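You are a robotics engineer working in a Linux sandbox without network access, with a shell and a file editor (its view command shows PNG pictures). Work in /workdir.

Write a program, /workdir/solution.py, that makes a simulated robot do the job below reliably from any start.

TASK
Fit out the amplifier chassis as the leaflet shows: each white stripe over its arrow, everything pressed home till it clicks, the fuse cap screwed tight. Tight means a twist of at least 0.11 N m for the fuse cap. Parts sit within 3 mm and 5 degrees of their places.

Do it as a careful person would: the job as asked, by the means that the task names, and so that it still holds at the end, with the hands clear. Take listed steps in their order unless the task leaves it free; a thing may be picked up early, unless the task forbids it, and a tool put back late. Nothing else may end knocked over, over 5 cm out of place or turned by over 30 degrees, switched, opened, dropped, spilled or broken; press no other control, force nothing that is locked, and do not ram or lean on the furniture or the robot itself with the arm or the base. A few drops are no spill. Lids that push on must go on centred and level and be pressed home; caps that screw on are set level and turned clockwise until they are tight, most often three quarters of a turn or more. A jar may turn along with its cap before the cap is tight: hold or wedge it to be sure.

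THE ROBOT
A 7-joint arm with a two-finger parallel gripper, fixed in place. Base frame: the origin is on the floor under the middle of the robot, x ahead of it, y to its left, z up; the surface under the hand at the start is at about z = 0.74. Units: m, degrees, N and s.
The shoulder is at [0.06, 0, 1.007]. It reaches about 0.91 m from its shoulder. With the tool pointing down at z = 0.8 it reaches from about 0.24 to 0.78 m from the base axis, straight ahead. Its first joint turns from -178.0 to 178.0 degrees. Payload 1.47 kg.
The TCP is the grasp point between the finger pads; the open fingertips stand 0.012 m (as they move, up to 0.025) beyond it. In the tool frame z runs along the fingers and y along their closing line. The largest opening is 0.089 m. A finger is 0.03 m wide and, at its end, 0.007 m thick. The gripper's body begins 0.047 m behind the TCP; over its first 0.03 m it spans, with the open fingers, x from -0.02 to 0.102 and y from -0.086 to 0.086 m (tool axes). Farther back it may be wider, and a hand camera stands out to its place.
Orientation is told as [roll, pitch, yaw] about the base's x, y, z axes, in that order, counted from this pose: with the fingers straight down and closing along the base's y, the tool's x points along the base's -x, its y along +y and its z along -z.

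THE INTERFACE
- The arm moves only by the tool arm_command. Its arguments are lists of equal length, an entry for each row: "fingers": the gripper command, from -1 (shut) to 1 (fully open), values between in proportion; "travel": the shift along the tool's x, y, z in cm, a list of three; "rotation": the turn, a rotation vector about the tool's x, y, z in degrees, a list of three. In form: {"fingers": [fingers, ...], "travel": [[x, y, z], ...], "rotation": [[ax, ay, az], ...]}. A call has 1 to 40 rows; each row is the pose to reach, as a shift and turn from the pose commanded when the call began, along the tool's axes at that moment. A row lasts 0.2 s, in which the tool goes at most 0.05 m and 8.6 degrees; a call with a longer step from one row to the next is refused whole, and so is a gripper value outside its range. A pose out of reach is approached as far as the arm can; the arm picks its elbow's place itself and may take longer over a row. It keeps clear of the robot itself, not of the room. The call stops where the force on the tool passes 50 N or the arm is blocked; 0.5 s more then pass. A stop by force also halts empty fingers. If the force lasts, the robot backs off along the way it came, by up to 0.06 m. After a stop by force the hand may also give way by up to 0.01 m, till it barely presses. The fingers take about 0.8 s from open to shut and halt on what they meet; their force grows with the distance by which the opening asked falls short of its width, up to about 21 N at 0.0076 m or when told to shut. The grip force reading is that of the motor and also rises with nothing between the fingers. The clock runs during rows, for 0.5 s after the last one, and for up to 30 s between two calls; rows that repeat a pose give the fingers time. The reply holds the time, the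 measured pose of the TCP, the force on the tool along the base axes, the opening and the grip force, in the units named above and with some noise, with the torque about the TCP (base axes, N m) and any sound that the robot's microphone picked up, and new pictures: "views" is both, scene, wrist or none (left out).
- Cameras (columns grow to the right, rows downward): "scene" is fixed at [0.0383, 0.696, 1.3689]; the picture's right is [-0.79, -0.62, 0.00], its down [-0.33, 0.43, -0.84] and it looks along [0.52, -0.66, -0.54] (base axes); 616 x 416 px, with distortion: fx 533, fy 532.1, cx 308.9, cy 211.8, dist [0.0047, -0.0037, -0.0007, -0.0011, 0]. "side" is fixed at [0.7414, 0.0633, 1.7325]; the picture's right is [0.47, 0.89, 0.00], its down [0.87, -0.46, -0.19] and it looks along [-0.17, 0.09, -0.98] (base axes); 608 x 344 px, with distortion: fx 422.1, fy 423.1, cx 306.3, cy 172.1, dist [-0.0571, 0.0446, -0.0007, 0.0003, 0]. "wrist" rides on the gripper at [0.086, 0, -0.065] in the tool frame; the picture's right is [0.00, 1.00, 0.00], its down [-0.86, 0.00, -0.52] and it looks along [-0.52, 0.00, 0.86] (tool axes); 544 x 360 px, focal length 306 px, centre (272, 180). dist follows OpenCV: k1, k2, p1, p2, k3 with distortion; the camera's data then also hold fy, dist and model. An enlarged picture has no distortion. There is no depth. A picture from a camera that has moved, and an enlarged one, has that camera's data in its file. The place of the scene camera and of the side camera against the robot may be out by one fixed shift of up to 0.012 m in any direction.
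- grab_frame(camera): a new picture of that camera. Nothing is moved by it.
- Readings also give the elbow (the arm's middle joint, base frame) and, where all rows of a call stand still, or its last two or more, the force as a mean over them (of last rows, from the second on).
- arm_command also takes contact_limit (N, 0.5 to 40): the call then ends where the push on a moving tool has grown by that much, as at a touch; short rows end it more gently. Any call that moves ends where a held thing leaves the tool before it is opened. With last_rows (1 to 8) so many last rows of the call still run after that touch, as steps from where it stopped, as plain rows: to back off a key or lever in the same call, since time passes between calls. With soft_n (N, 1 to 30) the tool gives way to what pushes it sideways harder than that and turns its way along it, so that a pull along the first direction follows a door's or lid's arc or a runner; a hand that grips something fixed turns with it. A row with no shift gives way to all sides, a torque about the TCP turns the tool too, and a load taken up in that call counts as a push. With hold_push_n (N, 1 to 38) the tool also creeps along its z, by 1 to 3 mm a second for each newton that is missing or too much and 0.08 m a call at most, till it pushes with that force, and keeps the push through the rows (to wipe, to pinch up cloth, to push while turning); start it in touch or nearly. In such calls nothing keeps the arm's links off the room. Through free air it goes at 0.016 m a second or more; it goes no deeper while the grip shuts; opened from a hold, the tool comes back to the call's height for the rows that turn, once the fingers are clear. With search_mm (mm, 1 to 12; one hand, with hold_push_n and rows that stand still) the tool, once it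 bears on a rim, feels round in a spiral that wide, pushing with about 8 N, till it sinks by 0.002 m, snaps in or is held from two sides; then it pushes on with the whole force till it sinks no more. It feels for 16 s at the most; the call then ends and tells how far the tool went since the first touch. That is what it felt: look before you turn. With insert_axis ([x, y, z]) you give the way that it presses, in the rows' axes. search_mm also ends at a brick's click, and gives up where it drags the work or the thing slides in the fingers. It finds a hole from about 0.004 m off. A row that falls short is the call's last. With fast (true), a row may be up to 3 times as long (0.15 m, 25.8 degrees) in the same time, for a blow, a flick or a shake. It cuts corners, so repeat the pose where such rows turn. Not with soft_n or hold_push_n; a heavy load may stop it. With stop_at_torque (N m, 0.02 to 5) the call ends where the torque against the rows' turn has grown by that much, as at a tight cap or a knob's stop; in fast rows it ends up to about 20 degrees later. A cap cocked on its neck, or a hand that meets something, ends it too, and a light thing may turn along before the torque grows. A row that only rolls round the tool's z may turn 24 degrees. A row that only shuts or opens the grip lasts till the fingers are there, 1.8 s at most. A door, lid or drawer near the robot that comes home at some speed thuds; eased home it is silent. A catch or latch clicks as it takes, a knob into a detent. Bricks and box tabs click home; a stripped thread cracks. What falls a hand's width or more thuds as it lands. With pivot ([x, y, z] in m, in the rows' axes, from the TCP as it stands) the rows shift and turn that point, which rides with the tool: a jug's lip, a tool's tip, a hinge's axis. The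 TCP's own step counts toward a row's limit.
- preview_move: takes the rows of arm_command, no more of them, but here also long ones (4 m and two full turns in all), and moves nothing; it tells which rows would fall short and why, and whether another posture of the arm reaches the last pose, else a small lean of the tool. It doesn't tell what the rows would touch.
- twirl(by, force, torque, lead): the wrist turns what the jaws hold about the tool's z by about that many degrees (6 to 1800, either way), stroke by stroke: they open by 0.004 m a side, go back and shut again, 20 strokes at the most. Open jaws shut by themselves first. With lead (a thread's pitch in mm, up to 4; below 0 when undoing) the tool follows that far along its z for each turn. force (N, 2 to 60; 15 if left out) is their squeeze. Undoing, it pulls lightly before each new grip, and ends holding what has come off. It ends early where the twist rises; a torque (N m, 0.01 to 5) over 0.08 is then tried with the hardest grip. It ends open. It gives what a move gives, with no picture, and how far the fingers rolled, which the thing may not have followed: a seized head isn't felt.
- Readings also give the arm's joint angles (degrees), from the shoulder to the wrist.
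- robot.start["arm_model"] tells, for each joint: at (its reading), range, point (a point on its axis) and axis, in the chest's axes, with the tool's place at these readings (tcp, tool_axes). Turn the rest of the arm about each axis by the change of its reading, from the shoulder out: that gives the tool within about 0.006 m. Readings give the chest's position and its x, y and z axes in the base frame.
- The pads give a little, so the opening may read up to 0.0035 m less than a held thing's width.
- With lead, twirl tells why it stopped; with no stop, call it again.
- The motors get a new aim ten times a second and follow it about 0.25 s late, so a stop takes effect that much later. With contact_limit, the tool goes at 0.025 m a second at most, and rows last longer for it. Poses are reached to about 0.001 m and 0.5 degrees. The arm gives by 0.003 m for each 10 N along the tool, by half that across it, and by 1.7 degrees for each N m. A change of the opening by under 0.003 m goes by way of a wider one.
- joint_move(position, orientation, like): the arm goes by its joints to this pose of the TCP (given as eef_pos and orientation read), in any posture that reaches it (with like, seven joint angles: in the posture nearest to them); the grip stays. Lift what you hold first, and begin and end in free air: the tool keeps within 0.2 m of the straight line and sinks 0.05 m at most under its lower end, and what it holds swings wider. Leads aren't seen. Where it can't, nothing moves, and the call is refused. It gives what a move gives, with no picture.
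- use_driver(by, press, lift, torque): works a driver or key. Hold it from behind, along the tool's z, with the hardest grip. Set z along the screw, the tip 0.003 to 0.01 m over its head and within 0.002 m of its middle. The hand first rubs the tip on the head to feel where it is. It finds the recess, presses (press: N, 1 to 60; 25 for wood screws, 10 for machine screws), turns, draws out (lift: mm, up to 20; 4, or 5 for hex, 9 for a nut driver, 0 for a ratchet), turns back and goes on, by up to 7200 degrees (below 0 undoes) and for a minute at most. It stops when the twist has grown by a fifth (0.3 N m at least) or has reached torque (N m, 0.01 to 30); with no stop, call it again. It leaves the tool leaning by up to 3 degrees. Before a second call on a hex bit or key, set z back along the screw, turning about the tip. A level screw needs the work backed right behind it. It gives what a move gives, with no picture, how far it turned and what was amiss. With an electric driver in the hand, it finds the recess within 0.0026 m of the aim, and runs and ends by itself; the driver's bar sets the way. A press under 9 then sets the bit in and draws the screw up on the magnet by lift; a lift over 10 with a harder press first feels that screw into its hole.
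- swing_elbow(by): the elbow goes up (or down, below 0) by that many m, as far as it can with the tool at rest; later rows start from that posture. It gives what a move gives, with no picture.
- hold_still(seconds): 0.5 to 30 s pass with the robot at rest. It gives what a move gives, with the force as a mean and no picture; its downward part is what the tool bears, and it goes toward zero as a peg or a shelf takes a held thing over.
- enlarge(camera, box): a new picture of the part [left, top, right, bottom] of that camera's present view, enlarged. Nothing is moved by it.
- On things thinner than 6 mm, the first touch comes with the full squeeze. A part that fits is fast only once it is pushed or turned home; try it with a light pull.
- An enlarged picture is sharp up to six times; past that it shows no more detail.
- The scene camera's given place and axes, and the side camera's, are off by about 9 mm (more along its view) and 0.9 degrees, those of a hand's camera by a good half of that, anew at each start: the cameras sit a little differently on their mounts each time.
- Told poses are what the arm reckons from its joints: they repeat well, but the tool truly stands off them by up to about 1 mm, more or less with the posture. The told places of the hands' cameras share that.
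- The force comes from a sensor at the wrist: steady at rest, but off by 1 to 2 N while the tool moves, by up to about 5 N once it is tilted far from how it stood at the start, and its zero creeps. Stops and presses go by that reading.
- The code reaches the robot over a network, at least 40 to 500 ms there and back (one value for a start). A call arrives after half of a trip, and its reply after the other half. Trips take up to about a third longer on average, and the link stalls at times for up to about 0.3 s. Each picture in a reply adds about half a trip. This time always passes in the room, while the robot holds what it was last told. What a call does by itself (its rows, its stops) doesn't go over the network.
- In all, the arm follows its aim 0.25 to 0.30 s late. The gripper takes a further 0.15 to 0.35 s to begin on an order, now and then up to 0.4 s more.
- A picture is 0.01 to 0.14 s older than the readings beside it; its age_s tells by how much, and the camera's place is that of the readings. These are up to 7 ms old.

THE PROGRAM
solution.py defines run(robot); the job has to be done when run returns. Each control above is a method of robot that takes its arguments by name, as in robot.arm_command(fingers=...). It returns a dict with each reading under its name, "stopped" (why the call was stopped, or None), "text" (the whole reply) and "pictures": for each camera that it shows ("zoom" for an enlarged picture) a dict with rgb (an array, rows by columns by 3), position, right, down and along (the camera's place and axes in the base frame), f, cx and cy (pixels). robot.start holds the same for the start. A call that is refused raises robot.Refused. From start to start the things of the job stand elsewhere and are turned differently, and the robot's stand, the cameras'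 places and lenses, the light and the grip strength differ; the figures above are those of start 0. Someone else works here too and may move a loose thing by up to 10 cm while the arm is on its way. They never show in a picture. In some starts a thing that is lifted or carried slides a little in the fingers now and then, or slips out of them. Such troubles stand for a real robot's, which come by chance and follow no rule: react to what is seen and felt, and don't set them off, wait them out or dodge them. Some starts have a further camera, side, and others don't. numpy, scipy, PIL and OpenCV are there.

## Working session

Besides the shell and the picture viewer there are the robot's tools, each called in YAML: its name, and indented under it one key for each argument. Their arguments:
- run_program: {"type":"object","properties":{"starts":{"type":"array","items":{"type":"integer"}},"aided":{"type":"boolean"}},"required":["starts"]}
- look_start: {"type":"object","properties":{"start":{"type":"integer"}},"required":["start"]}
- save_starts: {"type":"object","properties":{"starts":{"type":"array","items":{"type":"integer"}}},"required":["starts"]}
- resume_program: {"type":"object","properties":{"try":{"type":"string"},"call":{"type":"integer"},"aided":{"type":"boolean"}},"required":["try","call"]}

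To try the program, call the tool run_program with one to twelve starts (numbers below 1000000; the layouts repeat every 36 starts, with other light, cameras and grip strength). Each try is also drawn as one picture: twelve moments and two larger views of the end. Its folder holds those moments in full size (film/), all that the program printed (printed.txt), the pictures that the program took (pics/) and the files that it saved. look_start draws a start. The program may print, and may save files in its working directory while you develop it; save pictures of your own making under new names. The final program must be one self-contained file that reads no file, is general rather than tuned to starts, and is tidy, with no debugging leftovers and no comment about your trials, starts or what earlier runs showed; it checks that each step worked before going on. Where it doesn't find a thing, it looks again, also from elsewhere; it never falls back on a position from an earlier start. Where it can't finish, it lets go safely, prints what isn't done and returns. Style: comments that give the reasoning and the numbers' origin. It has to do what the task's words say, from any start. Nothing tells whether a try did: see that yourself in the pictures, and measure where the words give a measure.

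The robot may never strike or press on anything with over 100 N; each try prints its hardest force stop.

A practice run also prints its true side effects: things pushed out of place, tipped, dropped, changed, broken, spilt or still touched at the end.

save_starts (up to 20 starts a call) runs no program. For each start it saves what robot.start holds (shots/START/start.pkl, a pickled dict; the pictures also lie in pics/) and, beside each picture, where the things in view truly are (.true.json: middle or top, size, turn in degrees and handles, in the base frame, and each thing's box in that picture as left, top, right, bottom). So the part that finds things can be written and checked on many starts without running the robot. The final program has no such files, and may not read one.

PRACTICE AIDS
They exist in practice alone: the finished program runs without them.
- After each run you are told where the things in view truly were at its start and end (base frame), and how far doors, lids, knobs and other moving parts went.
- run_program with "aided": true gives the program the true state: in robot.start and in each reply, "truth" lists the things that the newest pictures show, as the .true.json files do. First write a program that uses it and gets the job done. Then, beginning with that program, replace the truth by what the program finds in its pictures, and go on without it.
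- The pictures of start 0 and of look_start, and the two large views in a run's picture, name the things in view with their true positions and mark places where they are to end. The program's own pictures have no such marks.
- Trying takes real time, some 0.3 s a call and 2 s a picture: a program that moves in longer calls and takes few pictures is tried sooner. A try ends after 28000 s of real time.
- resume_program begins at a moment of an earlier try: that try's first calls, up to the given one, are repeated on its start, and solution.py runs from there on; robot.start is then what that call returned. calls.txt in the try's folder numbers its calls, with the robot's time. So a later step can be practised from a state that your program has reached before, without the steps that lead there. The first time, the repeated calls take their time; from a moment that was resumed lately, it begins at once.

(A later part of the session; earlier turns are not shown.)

run_program:
  starts: [4,11,16,23,25,26,29,30,32,35]
  aided: true

```text
start 4: the program ran to its end; ended at 47 s after 51 calls; force stops 0; side effects: none; picture: runs/015_start4/film.png
truly, at the start (base frame, m): amplifier chassis middle [0.666, 0.21, 0.798], turned 47.0 degrees; fuse middle [0.435, 0.316, 0.759], turned 136.0 degrees; short valve middle [0.679, -0.091, 0.776], turned 8.0 degrees; short valve middle [0.597, 0.365, 0.776], turned -137.0 degrees; tall valve middle [0.546, 0.281, 0.756], turned -65.0 degrees; tall valve middle [0.876, 0.209, 0.756], turned -162.0 degrees; rectifier valve middle [0.465, 0.489, 0.756], turned -161.0 degrees; capacitor can middle [0.749, 0.095, 0.757], turned -178.0 degrees; valve shield middle [0.645, -0.003, 0.779], turned -122.0 degrees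; fuse cap middle [0.325, 0.284, 0.752], turned -111.0 degrees
truly, at the end (base frame, m): amplifier chassis middle [0.666, 0.21, 0.798], turned 47.0 degrees; fuse middle [0.435, 0.316, 0.759], turned 136.0 degrees; short valve middle [0.679, -0.091, 0.776], turned 8.0 degrees; short valve middle [0.597, 0.365, 0.776], turned -137.0 degrees; tall valve middle [0.546, 0.281, 0.756], turned -65.0 degrees; tall valve middle [0.876, 0.209, 0.756], turned -162.0 degrees; rectifier valve middle [0.465, 0.489, 0.756], turned -161.0 degrees; capacitor can middle [0.749, 0.095, 0.757], turned -178.0 degrees; valve shield middle [0.645, -0.003, 0.779], turned -122.0 degrees; fuse cap middle [0.325, 0.284, 0.752], turned -111.0 degrees; valve stand middle [0.505, 0.388, 0.749], turned -44.0 degrees; blue power plug middle [0.391, 0.539, 0.746], turned -45.0 degrees; leaflet middle [0.927, 0.428, 0.873], turned -51.0 degrees; blue power lead middle [0.293, 0.478, 0.742]
jm True [-2.38e+01 -1.39e+01  1.30e+00  1.13e+02  1.00e-01  8.09e+01  3.90e+00]

start 11: the program ran to its end; ended at 49 s after 51 calls; force stops 0; side effects: none; picture: runs/015_start11/film.png
truly, at the start (base frame, m): amplifier chassis middle [0.637, 0.184, 0.798], turned -47.0 degrees; fuse middle [0.337, 0.216, 0.759], turned 136.0 degrees; short valve middle [0.572, -0.092, 0.776], turned -40.0 degrees; short valve middle [0.415, 0.397, 0.776], turned -167.0 degrees; tall valve middle [0.308, 0.354, 0.756], turned 142.0 degrees; tall valve middle [0.876, 0.099, 0.756], turned -126.0 degrees; rectifier valve middle [0.489, 0.502, 0.756], turned -68.0 degrees; capacitor can middle [0.479, 0.108, 0.757], turned -133.0 degrees; valve shield middle [0.592, 0.0, 0.779], turned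 -134.0 degrees; fuse cap middle [0.493, 0.004, 0.752], turned 91.0 degrees
truly, at the end (base frame, m): amplifier chassis middle [0.637, 0.184, 0.798], turned -47.0 degrees; fuse middle [0.337, 0.216, 0.759], turned 136.0 degrees; short valve middle [0.572, -0.092, 0.776], turned -40.0 degrees; short valve middle [0.415, 0.397, 0.776], turned -167.0 degrees; tall valve middle [0.308, 0.354, 0.756], turned 142.0 degrees; tall valve middle [0.876, 0.099, 0.756], turned -126.0 degrees; rectifier valve middle [0.489, 0.502, 0.756], turned -68.0 degrees; capacitor can middle [0.479, 0.108, 0.757], turned -133.0 degrees; valve shield middle [0.592, 0.0, 0.779], turned -134.0 degrees; fuse cap middle [0.493, 0.004, 0.752], turned 91.0 degrees; valve stand middle [0.406, 0.288, 0.749], turned -44.0 degrees; leaflet middle [0.841, 0.365, 0.873], turned -52.0 degrees; blue power plug middle [0.32, 0.469, 0.746], turned -45.0 degrees; blue power plug middle [0.283, 0.505, 0.746], turned -45.0 degrees; blue power lead middle [0.222, 0.408, 0.742]
jm True [-28.7 -13.1  -1.3 112.1  -0.3  81.2   1.9]

start 16: the program ran to its end; ended at 63 s after 51 calls; force stops 0; side effects: none; picture: runs/015_start16/film.png
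truly, at the start (base frame, m): amplifier chassis middle [0.565, 0.181, 0.798], turned -90.0 degrees; fuse middle [0.462, 0.388, 0.759], turned 88.0 degrees; short valve middle [0.7, 0.077, 0.776], turned 151.0 degrees; short valve middle [0.766, 0.459, 0.776], turned -160.0 degrees; tall valve middle [0.722, 0.185, 0.756], turned 164.0 degrees; tall valve middle [0.719, -0.028, 0.756], turned -101.0 degrees; rectifier valve middle [0.449, 0.471, 0.756], turned -53.0 degrees; capacitor can middle [0.742, -0.146, 0.757], turned -163.0 degrees; valve shield middle [0.427, 0.044, 0.779], turned 120.0 degrees; fuse cap middle [0.444, 0.297, 0.752], turned 138.0 degrees; valve stand middle [0.562, 0.385, 0.749], turned -92.0 degrees; blue power lead middle [0.495, 0.581, 0.742]; blue power plug middle [0.608, 0.555, 0.746], turned -90.0 degrees
truly, at the end (base frame, m): amplifier chassis middle [0.565, 0.181, 0.798], turned -90.0 degrees; fuse middle [0.462, 0.388, 0.759], turned 88.0 degrees; short valve middle [0.7, 0.077, 0.776], turned 151.0 degrees; short valve middle [0.766, 0.459, 0.776], turned -160.0 degrees; tall valve middle [0.722, 0.185, 0.756], turned 164.0 degrees; tall valve middle [0.719, -0.028, 0.756], turned -101.0 degrees; rectifier valve middle [0.449, 0.471, 0.756], turned -53.0 degrees; capacitor can middle [0.742, -0.146, 0.757], turned -163.0 degrees; valve shield middle [0.427, 0.044, 0.779], turned 120.0 degrees; fuse cap middle [0.444, 0.297, 0.752], turned 138.0 degrees; valve stand middle [0.562, 0.385, 0.749], turned -92.0 degrees; blue power plug middle [0.608, 0.555, 0.746], turned -90.0 degrees; blue power lead middle [0.495, 0.581, 0.742]
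jm True [31.2  1.1  3.5 97.   0.  82.   0. ]

start 23: the program ran to its end; ended at 232 s after 553 calls; force stops 0; side effects: none; picture: runs/015_start23/film.png
truly, at the start (base frame, m): amplifier chassis middle [0.562, 0.401, 0.798], turned -46.0 degrees; fuse middle [0.266, 0.451, 0.759], turned 135.0 degrees; short valve middle [0.494, 0.285, 0.776], turned 21.0 degrees; short valve middle [0.359, 0.294, 0.776], turned 97.0 degrees; tall valve middle [0.172, 0.507, 0.756], turned 7.0 degrees; tall valve middle [0.824, 0.289, 0.756], turned 15.0 degrees; rectifier valve middle [0.293, 0.364, 0.756], turned -44.0 degrees; capacitor can middle [0.538, 0.199, 0.757], turned -71.0 degrees; valve shield middle [0.407, 0.21, 0.779], turned -96.0 degrees; fuse cap middle [0.312, 0.605, 0.752], turned -51.0 degrees; valve stand middle [0.659, 0.199, 0.749], turned -45.0 degrees
truly, at the end (base frame, m): amplifier chassis middle [0.562, 0.401, 0.798], turned -46.0 degrees; fuse middle [0.266, 0.451, 0.759], turned 135.0 degrees; short valve middle [0.494, 0.285, 0.776], turned 21.0 degrees; short valve middle [0.359, 0.294, 0.776], turned 97.0 degrees; tall valve middle [0.172, 0.507, 0.756], turned 7.0 degrees; tall valve middle [0.824, 0.289, 0.756], turned 15.0 degrees; rectifier valve middle [0.293, 0.364, 0.756], turned -44.0 degrees; capacitor can middle [0.538, 0.199, 0.757], turned -71.0 degrees; valve shield middle [0.407, 0.21, 0.779], turned -96.0 degrees; fuse cap middle [0.312, 0.605, 0.752], turned -51.0 degrees; valve stand middle [0.659, 0.199, 0.749], turned -45.0 degrees; red t-shirt middle [0.923, -0.015, 0.742], its own corners (two of the hem, then the upper outer ends) [[0.969, -0.297, 0.742], [1.205, -0.061, 0.742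], [1.02, 0.243, 0.741], [0.664, -0.113, 0.743]], the middle of its top edge [0.78, 0.128, 0.742], 100% lying open; red t-shirt middle [0.954, 0.004, 0.746], its own corners (two of the hem, then the upper outer ends) [[0.985, -0.279, 0.748], [1.232, -0.057, 0.742], [1.064, 0.257, 0.742], [0.691, -0.08, 0.748]], the middle of its top edge [0.819, 0.154, 0.747], 100% lying open
jm True [ 2.00e+01 -1.41e+01 -1.00e-01  1.13e+02  1.00e-01  8.10e+01 -1.91e+01]
dict_keys(['stopped', 'text', 'every row is in reach', 'truth', 'pictures']) None

start 25: the program ran to its end; ended at 272 s after 552 calls; force stops 0; side effects: none; picture: runs/015_start25/film.png
truly, at the start (base frame, m): amplifier chassis middle [0.647, 0.301, 0.798], turned 142.0 degrees; fuse middle [0.372, 0.345, 0.759], turned 135.0 degrees; short valve middle [0.511, 0.175, 0.776], turned 49.0 degrees; short valve middle [0.469, 0.146, 0.776], turned 130.0 degrees; tall valve middle [0.364, 0.449, 0.756], turned -68.0 degrees; tall valve middle [0.849, 0.085, 0.755], turned -60.0 degrees; rectifier valve middle [0.406, 0.282, 0.756], turned -37.0 degrees; capacitor can middle [0.903, 0.204, 0.757], turned -158.0 degrees; valve shield middle [0.61, 0.111, 0.779], turned 57.0 degrees; fuse cap middle [0.587, 0.615, 0.752], turned -12.0 degrees; valve stand middle [0.768, 0.083, 0.749], turned -47.0 degrees
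truly, at the end (base frame, m): amplifier chassis middle [0.647, 0.301, 0.798], turned 142.0 degrees; fuse middle [0.372, 0.345, 0.759], turned 135.0 degrees; short valve middle [0.511, 0.175, 0.776], turned 49.0 degrees; short valve middle [0.469, 0.146, 0.776], turned 130.0 degrees; tall valve middle [0.364, 0.449, 0.756], turned -68.0 degrees; tall valve middle [0.849, 0.085, 0.755], turned -60.0 degrees; rectifier valve middle [0.406, 0.282, 0.756], turned -37.0 degrees; capacitor can middle [0.903, 0.204, 0.757], turned -158.0 degrees; valve shield middle [0.61, 0.111, 0.779], turned 57.0 degrees; fuse cap middle [0.587, 0.615, 0.752], turned -12.0 degrees; valve stand middle [0.768, 0.083, 0.749], turned -47.0 degrees
jm True [-6.700e+00 -1.810e+01 -1.000e-01  1.168e+02  2.000e-01  8.150e+01
 -3.450e+01]
dict_keys(['stopped', 'text', 'every row is in reach', 'truth', 'pictures']) None

start 26: the program ran to its end; ended at 57 s after 51 calls; force stops 0; side effects: none; picture: runs/015_start26/film.png
truly, at the start (base frame, m): amplifier chassis middle [0.643, -0.032, 0.798], turned -93.0 degrees; fuse middle [0.457, 0.181, 0.759], turned 90.0 degrees; short valve middle [0.725, -0.265, 0.776], turned -168.0 degrees; short valve middle [0.786, 0.223, 0.776], turned 130.0 degrees; tall valve middle [0.378, 0.172, 0.756], turned -169.0 degrees; tall valve middle [0.601, -0.218, 0.78], turned 73.0 degrees; rectifier valve middle [0.471, 0.072, 0.756], turned 121.0 degrees; capacitor can middle [0.44, -0.178, 0.757], turned 113.0 degrees; valve shield middle [0.5, -0.013, 0.779], turned 171.0 degrees; fuse cap middle [0.417, -0.051, 0.752], turned 79.0 degrees; valve stand middle [0.557, -0.275, 0.749], turned -90.0 degrees
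truly, at the end (base frame, m): amplifier chassis middle [0.643, -0.032, 0.798], turned -93.0 degrees; fuse middle [0.457, 0.181, 0.759], turned 90.0 degrees; short valve middle [0.725, -0.265, 0.776], turned -168.0 degrees; short valve middle [0.786, 0.223, 0.776], turned 130.0 degrees; tall valve middle [0.378, 0.172, 0.756], turned -169.0 degrees; tall valve middle [0.601, -0.218, 0.78], turned 73.0 degrees; rectifier valve middle [0.471, 0.072, 0.756], turned 121.0 degrees; capacitor can middle [0.44, -0.178, 0.757], turned 113.0 degrees; valve shield middle [0.5, -0.013, 0.779], turned 171.0 degrees; fuse cap middle [0.417, -0.051, 0.752], turned 79.0 degrees; valve stand middle [0.557, 0.181, 0.749], turned -90.0 degrees; leaflet middle [0.884, -0.043, 0.873], turned -97.0 degrees; blue power plug middle [0.608, 0.355, 0.746], turned -90.0 degrees; blue power lead middle [0.495, 0.381, 0.742]; blue power plug middle [0.608, 0.407, 0.746], turned -90.0 degrees
jm True [-27.5  -5.4  -4.8 104.3  -0.5  81.2   0.7]

start 29: the program ran to its end; ended at 47 s after 51 calls; force stops 0; side effects: none; picture: runs/015_start29/film.png
truly, at the start (base frame, m): amplifier chassis middle [0.321, -0.535, 0.798], turned -136.0 degrees; short valve middle [0.036, -0.644, 0.776], turned -136.0 degrees; short valve middle [0.506, -0.536, 0.776], turned 46.0 degrees; tall valve middle [0.343, -0.293, 0.755], turned -118.0 degrees; tall valve middle [0.122, -0.514, 0.756], turned 175.0 degrees; rectifier valve middle [0.258, -0.371, 0.756], turned 98.0 degrees; capacitor can middle [0.342, -0.695, 0.757], turned 159.0 degrees; valve shield middle [-0.004, -0.553, 0.779], turned 136.0 degrees; fuse cap middle [0.251, -0.263, 0.752], turned -117.0 degrees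; valve stand middle [0.129, -0.659, 0.749], turned -135.0 degrees
truly, at the end (base frame, m): amplifier chassis middle [0.321, -0.535, 0.798], turned -136.0 degrees; short valve middle [0.036, -0.644, 0.776], turned -136.0 degrees; short valve middle [0.506, -0.536, 0.776], turned 46.0 degrees; tall valve middle [0.343, -0.293, 0.755], turned -118.0 degrees; tall valve middle [0.122, -0.514, 0.756], turned 175.0 degrees; rectifier valve middle [0.258, -0.371, 0.756], turned 98.0 degrees; capacitor can middle [0.342, -0.695, 0.757], turned 159.0 degrees; valve shield middle [-0.004, -0.553, 0.779], turned 136.0 degrees; fuse cap middle [0.251, -0.263, 0.752], turned -117.0 degrees; valve stand middle [0.431, -0.282, 0.749], turned -119.0 degrees; leaflet middle [0.574, -0.697, 0.873], turned -142.0 degrees; blue power plug middle [0.61, -0.249, 0.746], turned -135.0 degrees; blue power lead middle [0.549, -0.151, 0.742]
jm True [-93.8  -0.3  -4.7  98.7   0.   81.7   0.2]

start 30: the program ran to its end; ended at 52 s after 51 calls; force stops 0; side effects: none; picture: runs/015_start30/film.png
truly, at the start (base frame, m): amplifier chassis middle [0.505, -0.33, 0.798], turned -89.0 degrees; fuse middle [0.357, -0.119, 0.759], turned 90.0 degrees; short valve middle [0.636, -0.544, 0.776], turned -35.0 degrees; short valve middle [0.379, -0.435, 0.776], turned -163.0 degrees; tall valve middle [0.428, -0.017, 0.756], turned 159.0 degrees; tall valve middle [0.351, -0.466, 0.756], turned 8.0 degrees; rectifier valve middle [0.393, -0.235, 0.756], turned -53.0 degrees; capacitor can middle [0.476, -0.621, 0.757], turned -82.0 degrees; valve shield middle [0.306, -0.401, 0.779], turned 31.0 degrees; fuse cap middle [0.297, -0.327, 0.752], turned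 -28.0 degrees; valve stand middle [0.423, -0.552, 0.749], turned -89.0 degrees
truly, at the end (base frame, m): amplifier chassis middle [0.505, -0.33, 0.798], turned -89.0 degrees; fuse middle [0.357, -0.119, 0.759], turned 90.0 degrees; short valve middle [0.636, -0.544, 0.776], turned -35.0 degrees; short valve middle [0.379, -0.435, 0.776], turned -163.0 degrees; tall valve middle [0.428, -0.017, 0.756], turned 159.0 degrees; tall valve middle [0.351, -0.466, 0.756], turned 8.0 degrees; rectifier valve middle [0.393, -0.235, 0.756], turned -53.0 degrees; capacitor can middle [0.476, -0.621, 0.757], turned -82.0 degrees; valve shield middle [0.306, -0.401, 0.779], turned 31.0 degrees; fuse cap middle [0.297, -0.327, 0.752], turned -28.0 degrees; valve stand middle [0.457, -0.119, 0.749], turned -90.0 degrees; leaflet middle [0.736, -0.258, 0.873], turned -84.0 degrees; blue power plug middle [0.508, 0.055, 0.746], turned -90.0 degrees; blue power lead middle [0.395, 0.081, 0.742]; blue power plug middle [0.508, 0.107, 0.746], turned -90.0 degrees
jm True [-51.6  -5.6  -7.2 104.6  -0.8  81.1   0.7]

start 32: the program ran to its end; ended at 51 s after 51 calls; force stops 0; side effects: none; picture: runs/015_start32/film.png
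truly, at the start (base frame, m): amplifier chassis middle [0.607, 0.267, 0.798], turned 149.0 degrees; fuse middle [0.337, 0.31, 0.759], turned 135.0 degrees; short valve middle [0.668, 0.011, 0.78], turned -33.0 degrees; short valve middle [0.353, 0.209, 0.776], turned 119.0 degrees; tall valve middle [0.294, 0.481, 0.756], turned 153.0 degrees; tall valve middle [0.541, 0.077, 0.756], turned -40.0 degrees; rectifier valve middle [0.363, 0.45, 0.756], turned 49.0 degrees; capacitor can middle [0.552, 0.013, 0.757], turned -12.0 degrees; valve shield middle [0.488, 0.056, 0.779], turned -20.0 degrees; fuse cap middle [0.463, 0.153, 0.752], turned 66.0 degrees; valve stand middle [0.738, 0.068, 0.749], turned -51.0 degrees
truly, at the end (base frame, m): amplifier chassis middle [0.607, 0.267, 0.798], turned 149.0 degrees; fuse middle [0.337, 0.31, 0.759], turned 135.0 degrees; short valve middle [0.668, 0.011, 0.78], turned -33.0 degrees; short valve middle [0.353, 0.209, 0.776], turned 119.0 degrees; tall valve middle [0.294, 0.481, 0.756], turned 153.0 degrees; tall valve middle [0.541, 0.077, 0.756], turned -40.0 degrees; rectifier valve middle [0.363, 0.45, 0.756], turned 49.0 degrees; capacitor can middle [0.552, 0.013, 0.757], turned -12.0 degrees; valve shield middle [0.488, 0.056, 0.779], turned -20.0 degrees; fuse cap middle [0.463, 0.153, 0.752], turned 66.0 degrees; valve stand middle [0.407, 0.38, 0.749], turned -45.0 degrees; leaflet middle [0.748, 0.513, 0.873], turned -40.0 degrees; blue power plug middle [0.32, 0.539, 0.746], turned -45.0 degrees; blue power lead middle [0.222, 0.478, 0.742]
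jm True [ -1.8 -13.6  -0.3 112.6  -0.2  80.7 -29.8]

start 35: the program ran to its end; ended at 48 s after 51 calls; force stops 0; side effects: none; picture: runs/015_start35/film.png
truly, at the start (base frame, m): amplifier chassis middle [0.527, -0.178, 0.798], turned -85.0 degrees; fuse middle [0.407, 0.031, 0.759], turned 90.0 degrees; short valve middle [0.368, -0.173, 0.776], turned -63.0 degrees; short valve middle [0.385, -0.045, 0.776], turned -111.0 degrees; tall valve middle [0.706, -0.035, 0.755], turned -106.0 degrees; tall valve middle [0.315, -0.402, 0.756], turned -21.0 degrees; rectifier valve middle [0.491, 0.128, 0.756], turned -54.0 degrees; capacitor can middle [0.688, -0.422, 0.757], turned -143.0 degrees; valve shield middle [0.358, -0.246, 0.779], turned 18.0 degrees; fuse cap middle [0.677, -0.151, 0.752], turned -45.0 degrees; valve stand middle [0.507, -0.425, 0.749], turned -90.0 degrees
truly, at the end (base frame, m): amplifier chassis middle [0.527, -0.178, 0.798], turned -85.0 degrees; fuse middle [0.407, 0.031, 0.759], turned 90.0 degrees; short valve middle [0.368, -0.173, 0.776], turned -63.0 degrees; short valve middle [0.385, -0.045, 0.776], turned -111.0 degrees; tall valve middle [0.706, -0.035, 0.755], turned -106.0 degrees; tall valve middle [0.315, -0.402, 0.756], turned -21.0 degrees; rectifier valve middle [0.491, 0.128, 0.756], turned -54.0 degrees; capacitor can middle [0.688, -0.422, 0.757], turned -143.0 degrees; valve shield middle [0.358, -0.246, 0.779], turned 18.0 degrees; fuse cap middle [0.677, -0.151, 0.752], turned -45.0 degrees; valve stand middle [0.507, 0.031, 0.749], turned -90.0 degrees; blue power plug middle [0.558, 0.205, 0.746], turned -90.0 degrees; blue power lead middle [0.445, 0.231, 0.742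]; blue power plug middle [0.558, 0.257, 0.746], turned -90.0 degrees; leaflet middle [0.859, -0.196, 0.873], turned -84.0 degrees
jm True [-50.5   2.6   4.3  95.3  -0.2  82.2  -0.8]
```

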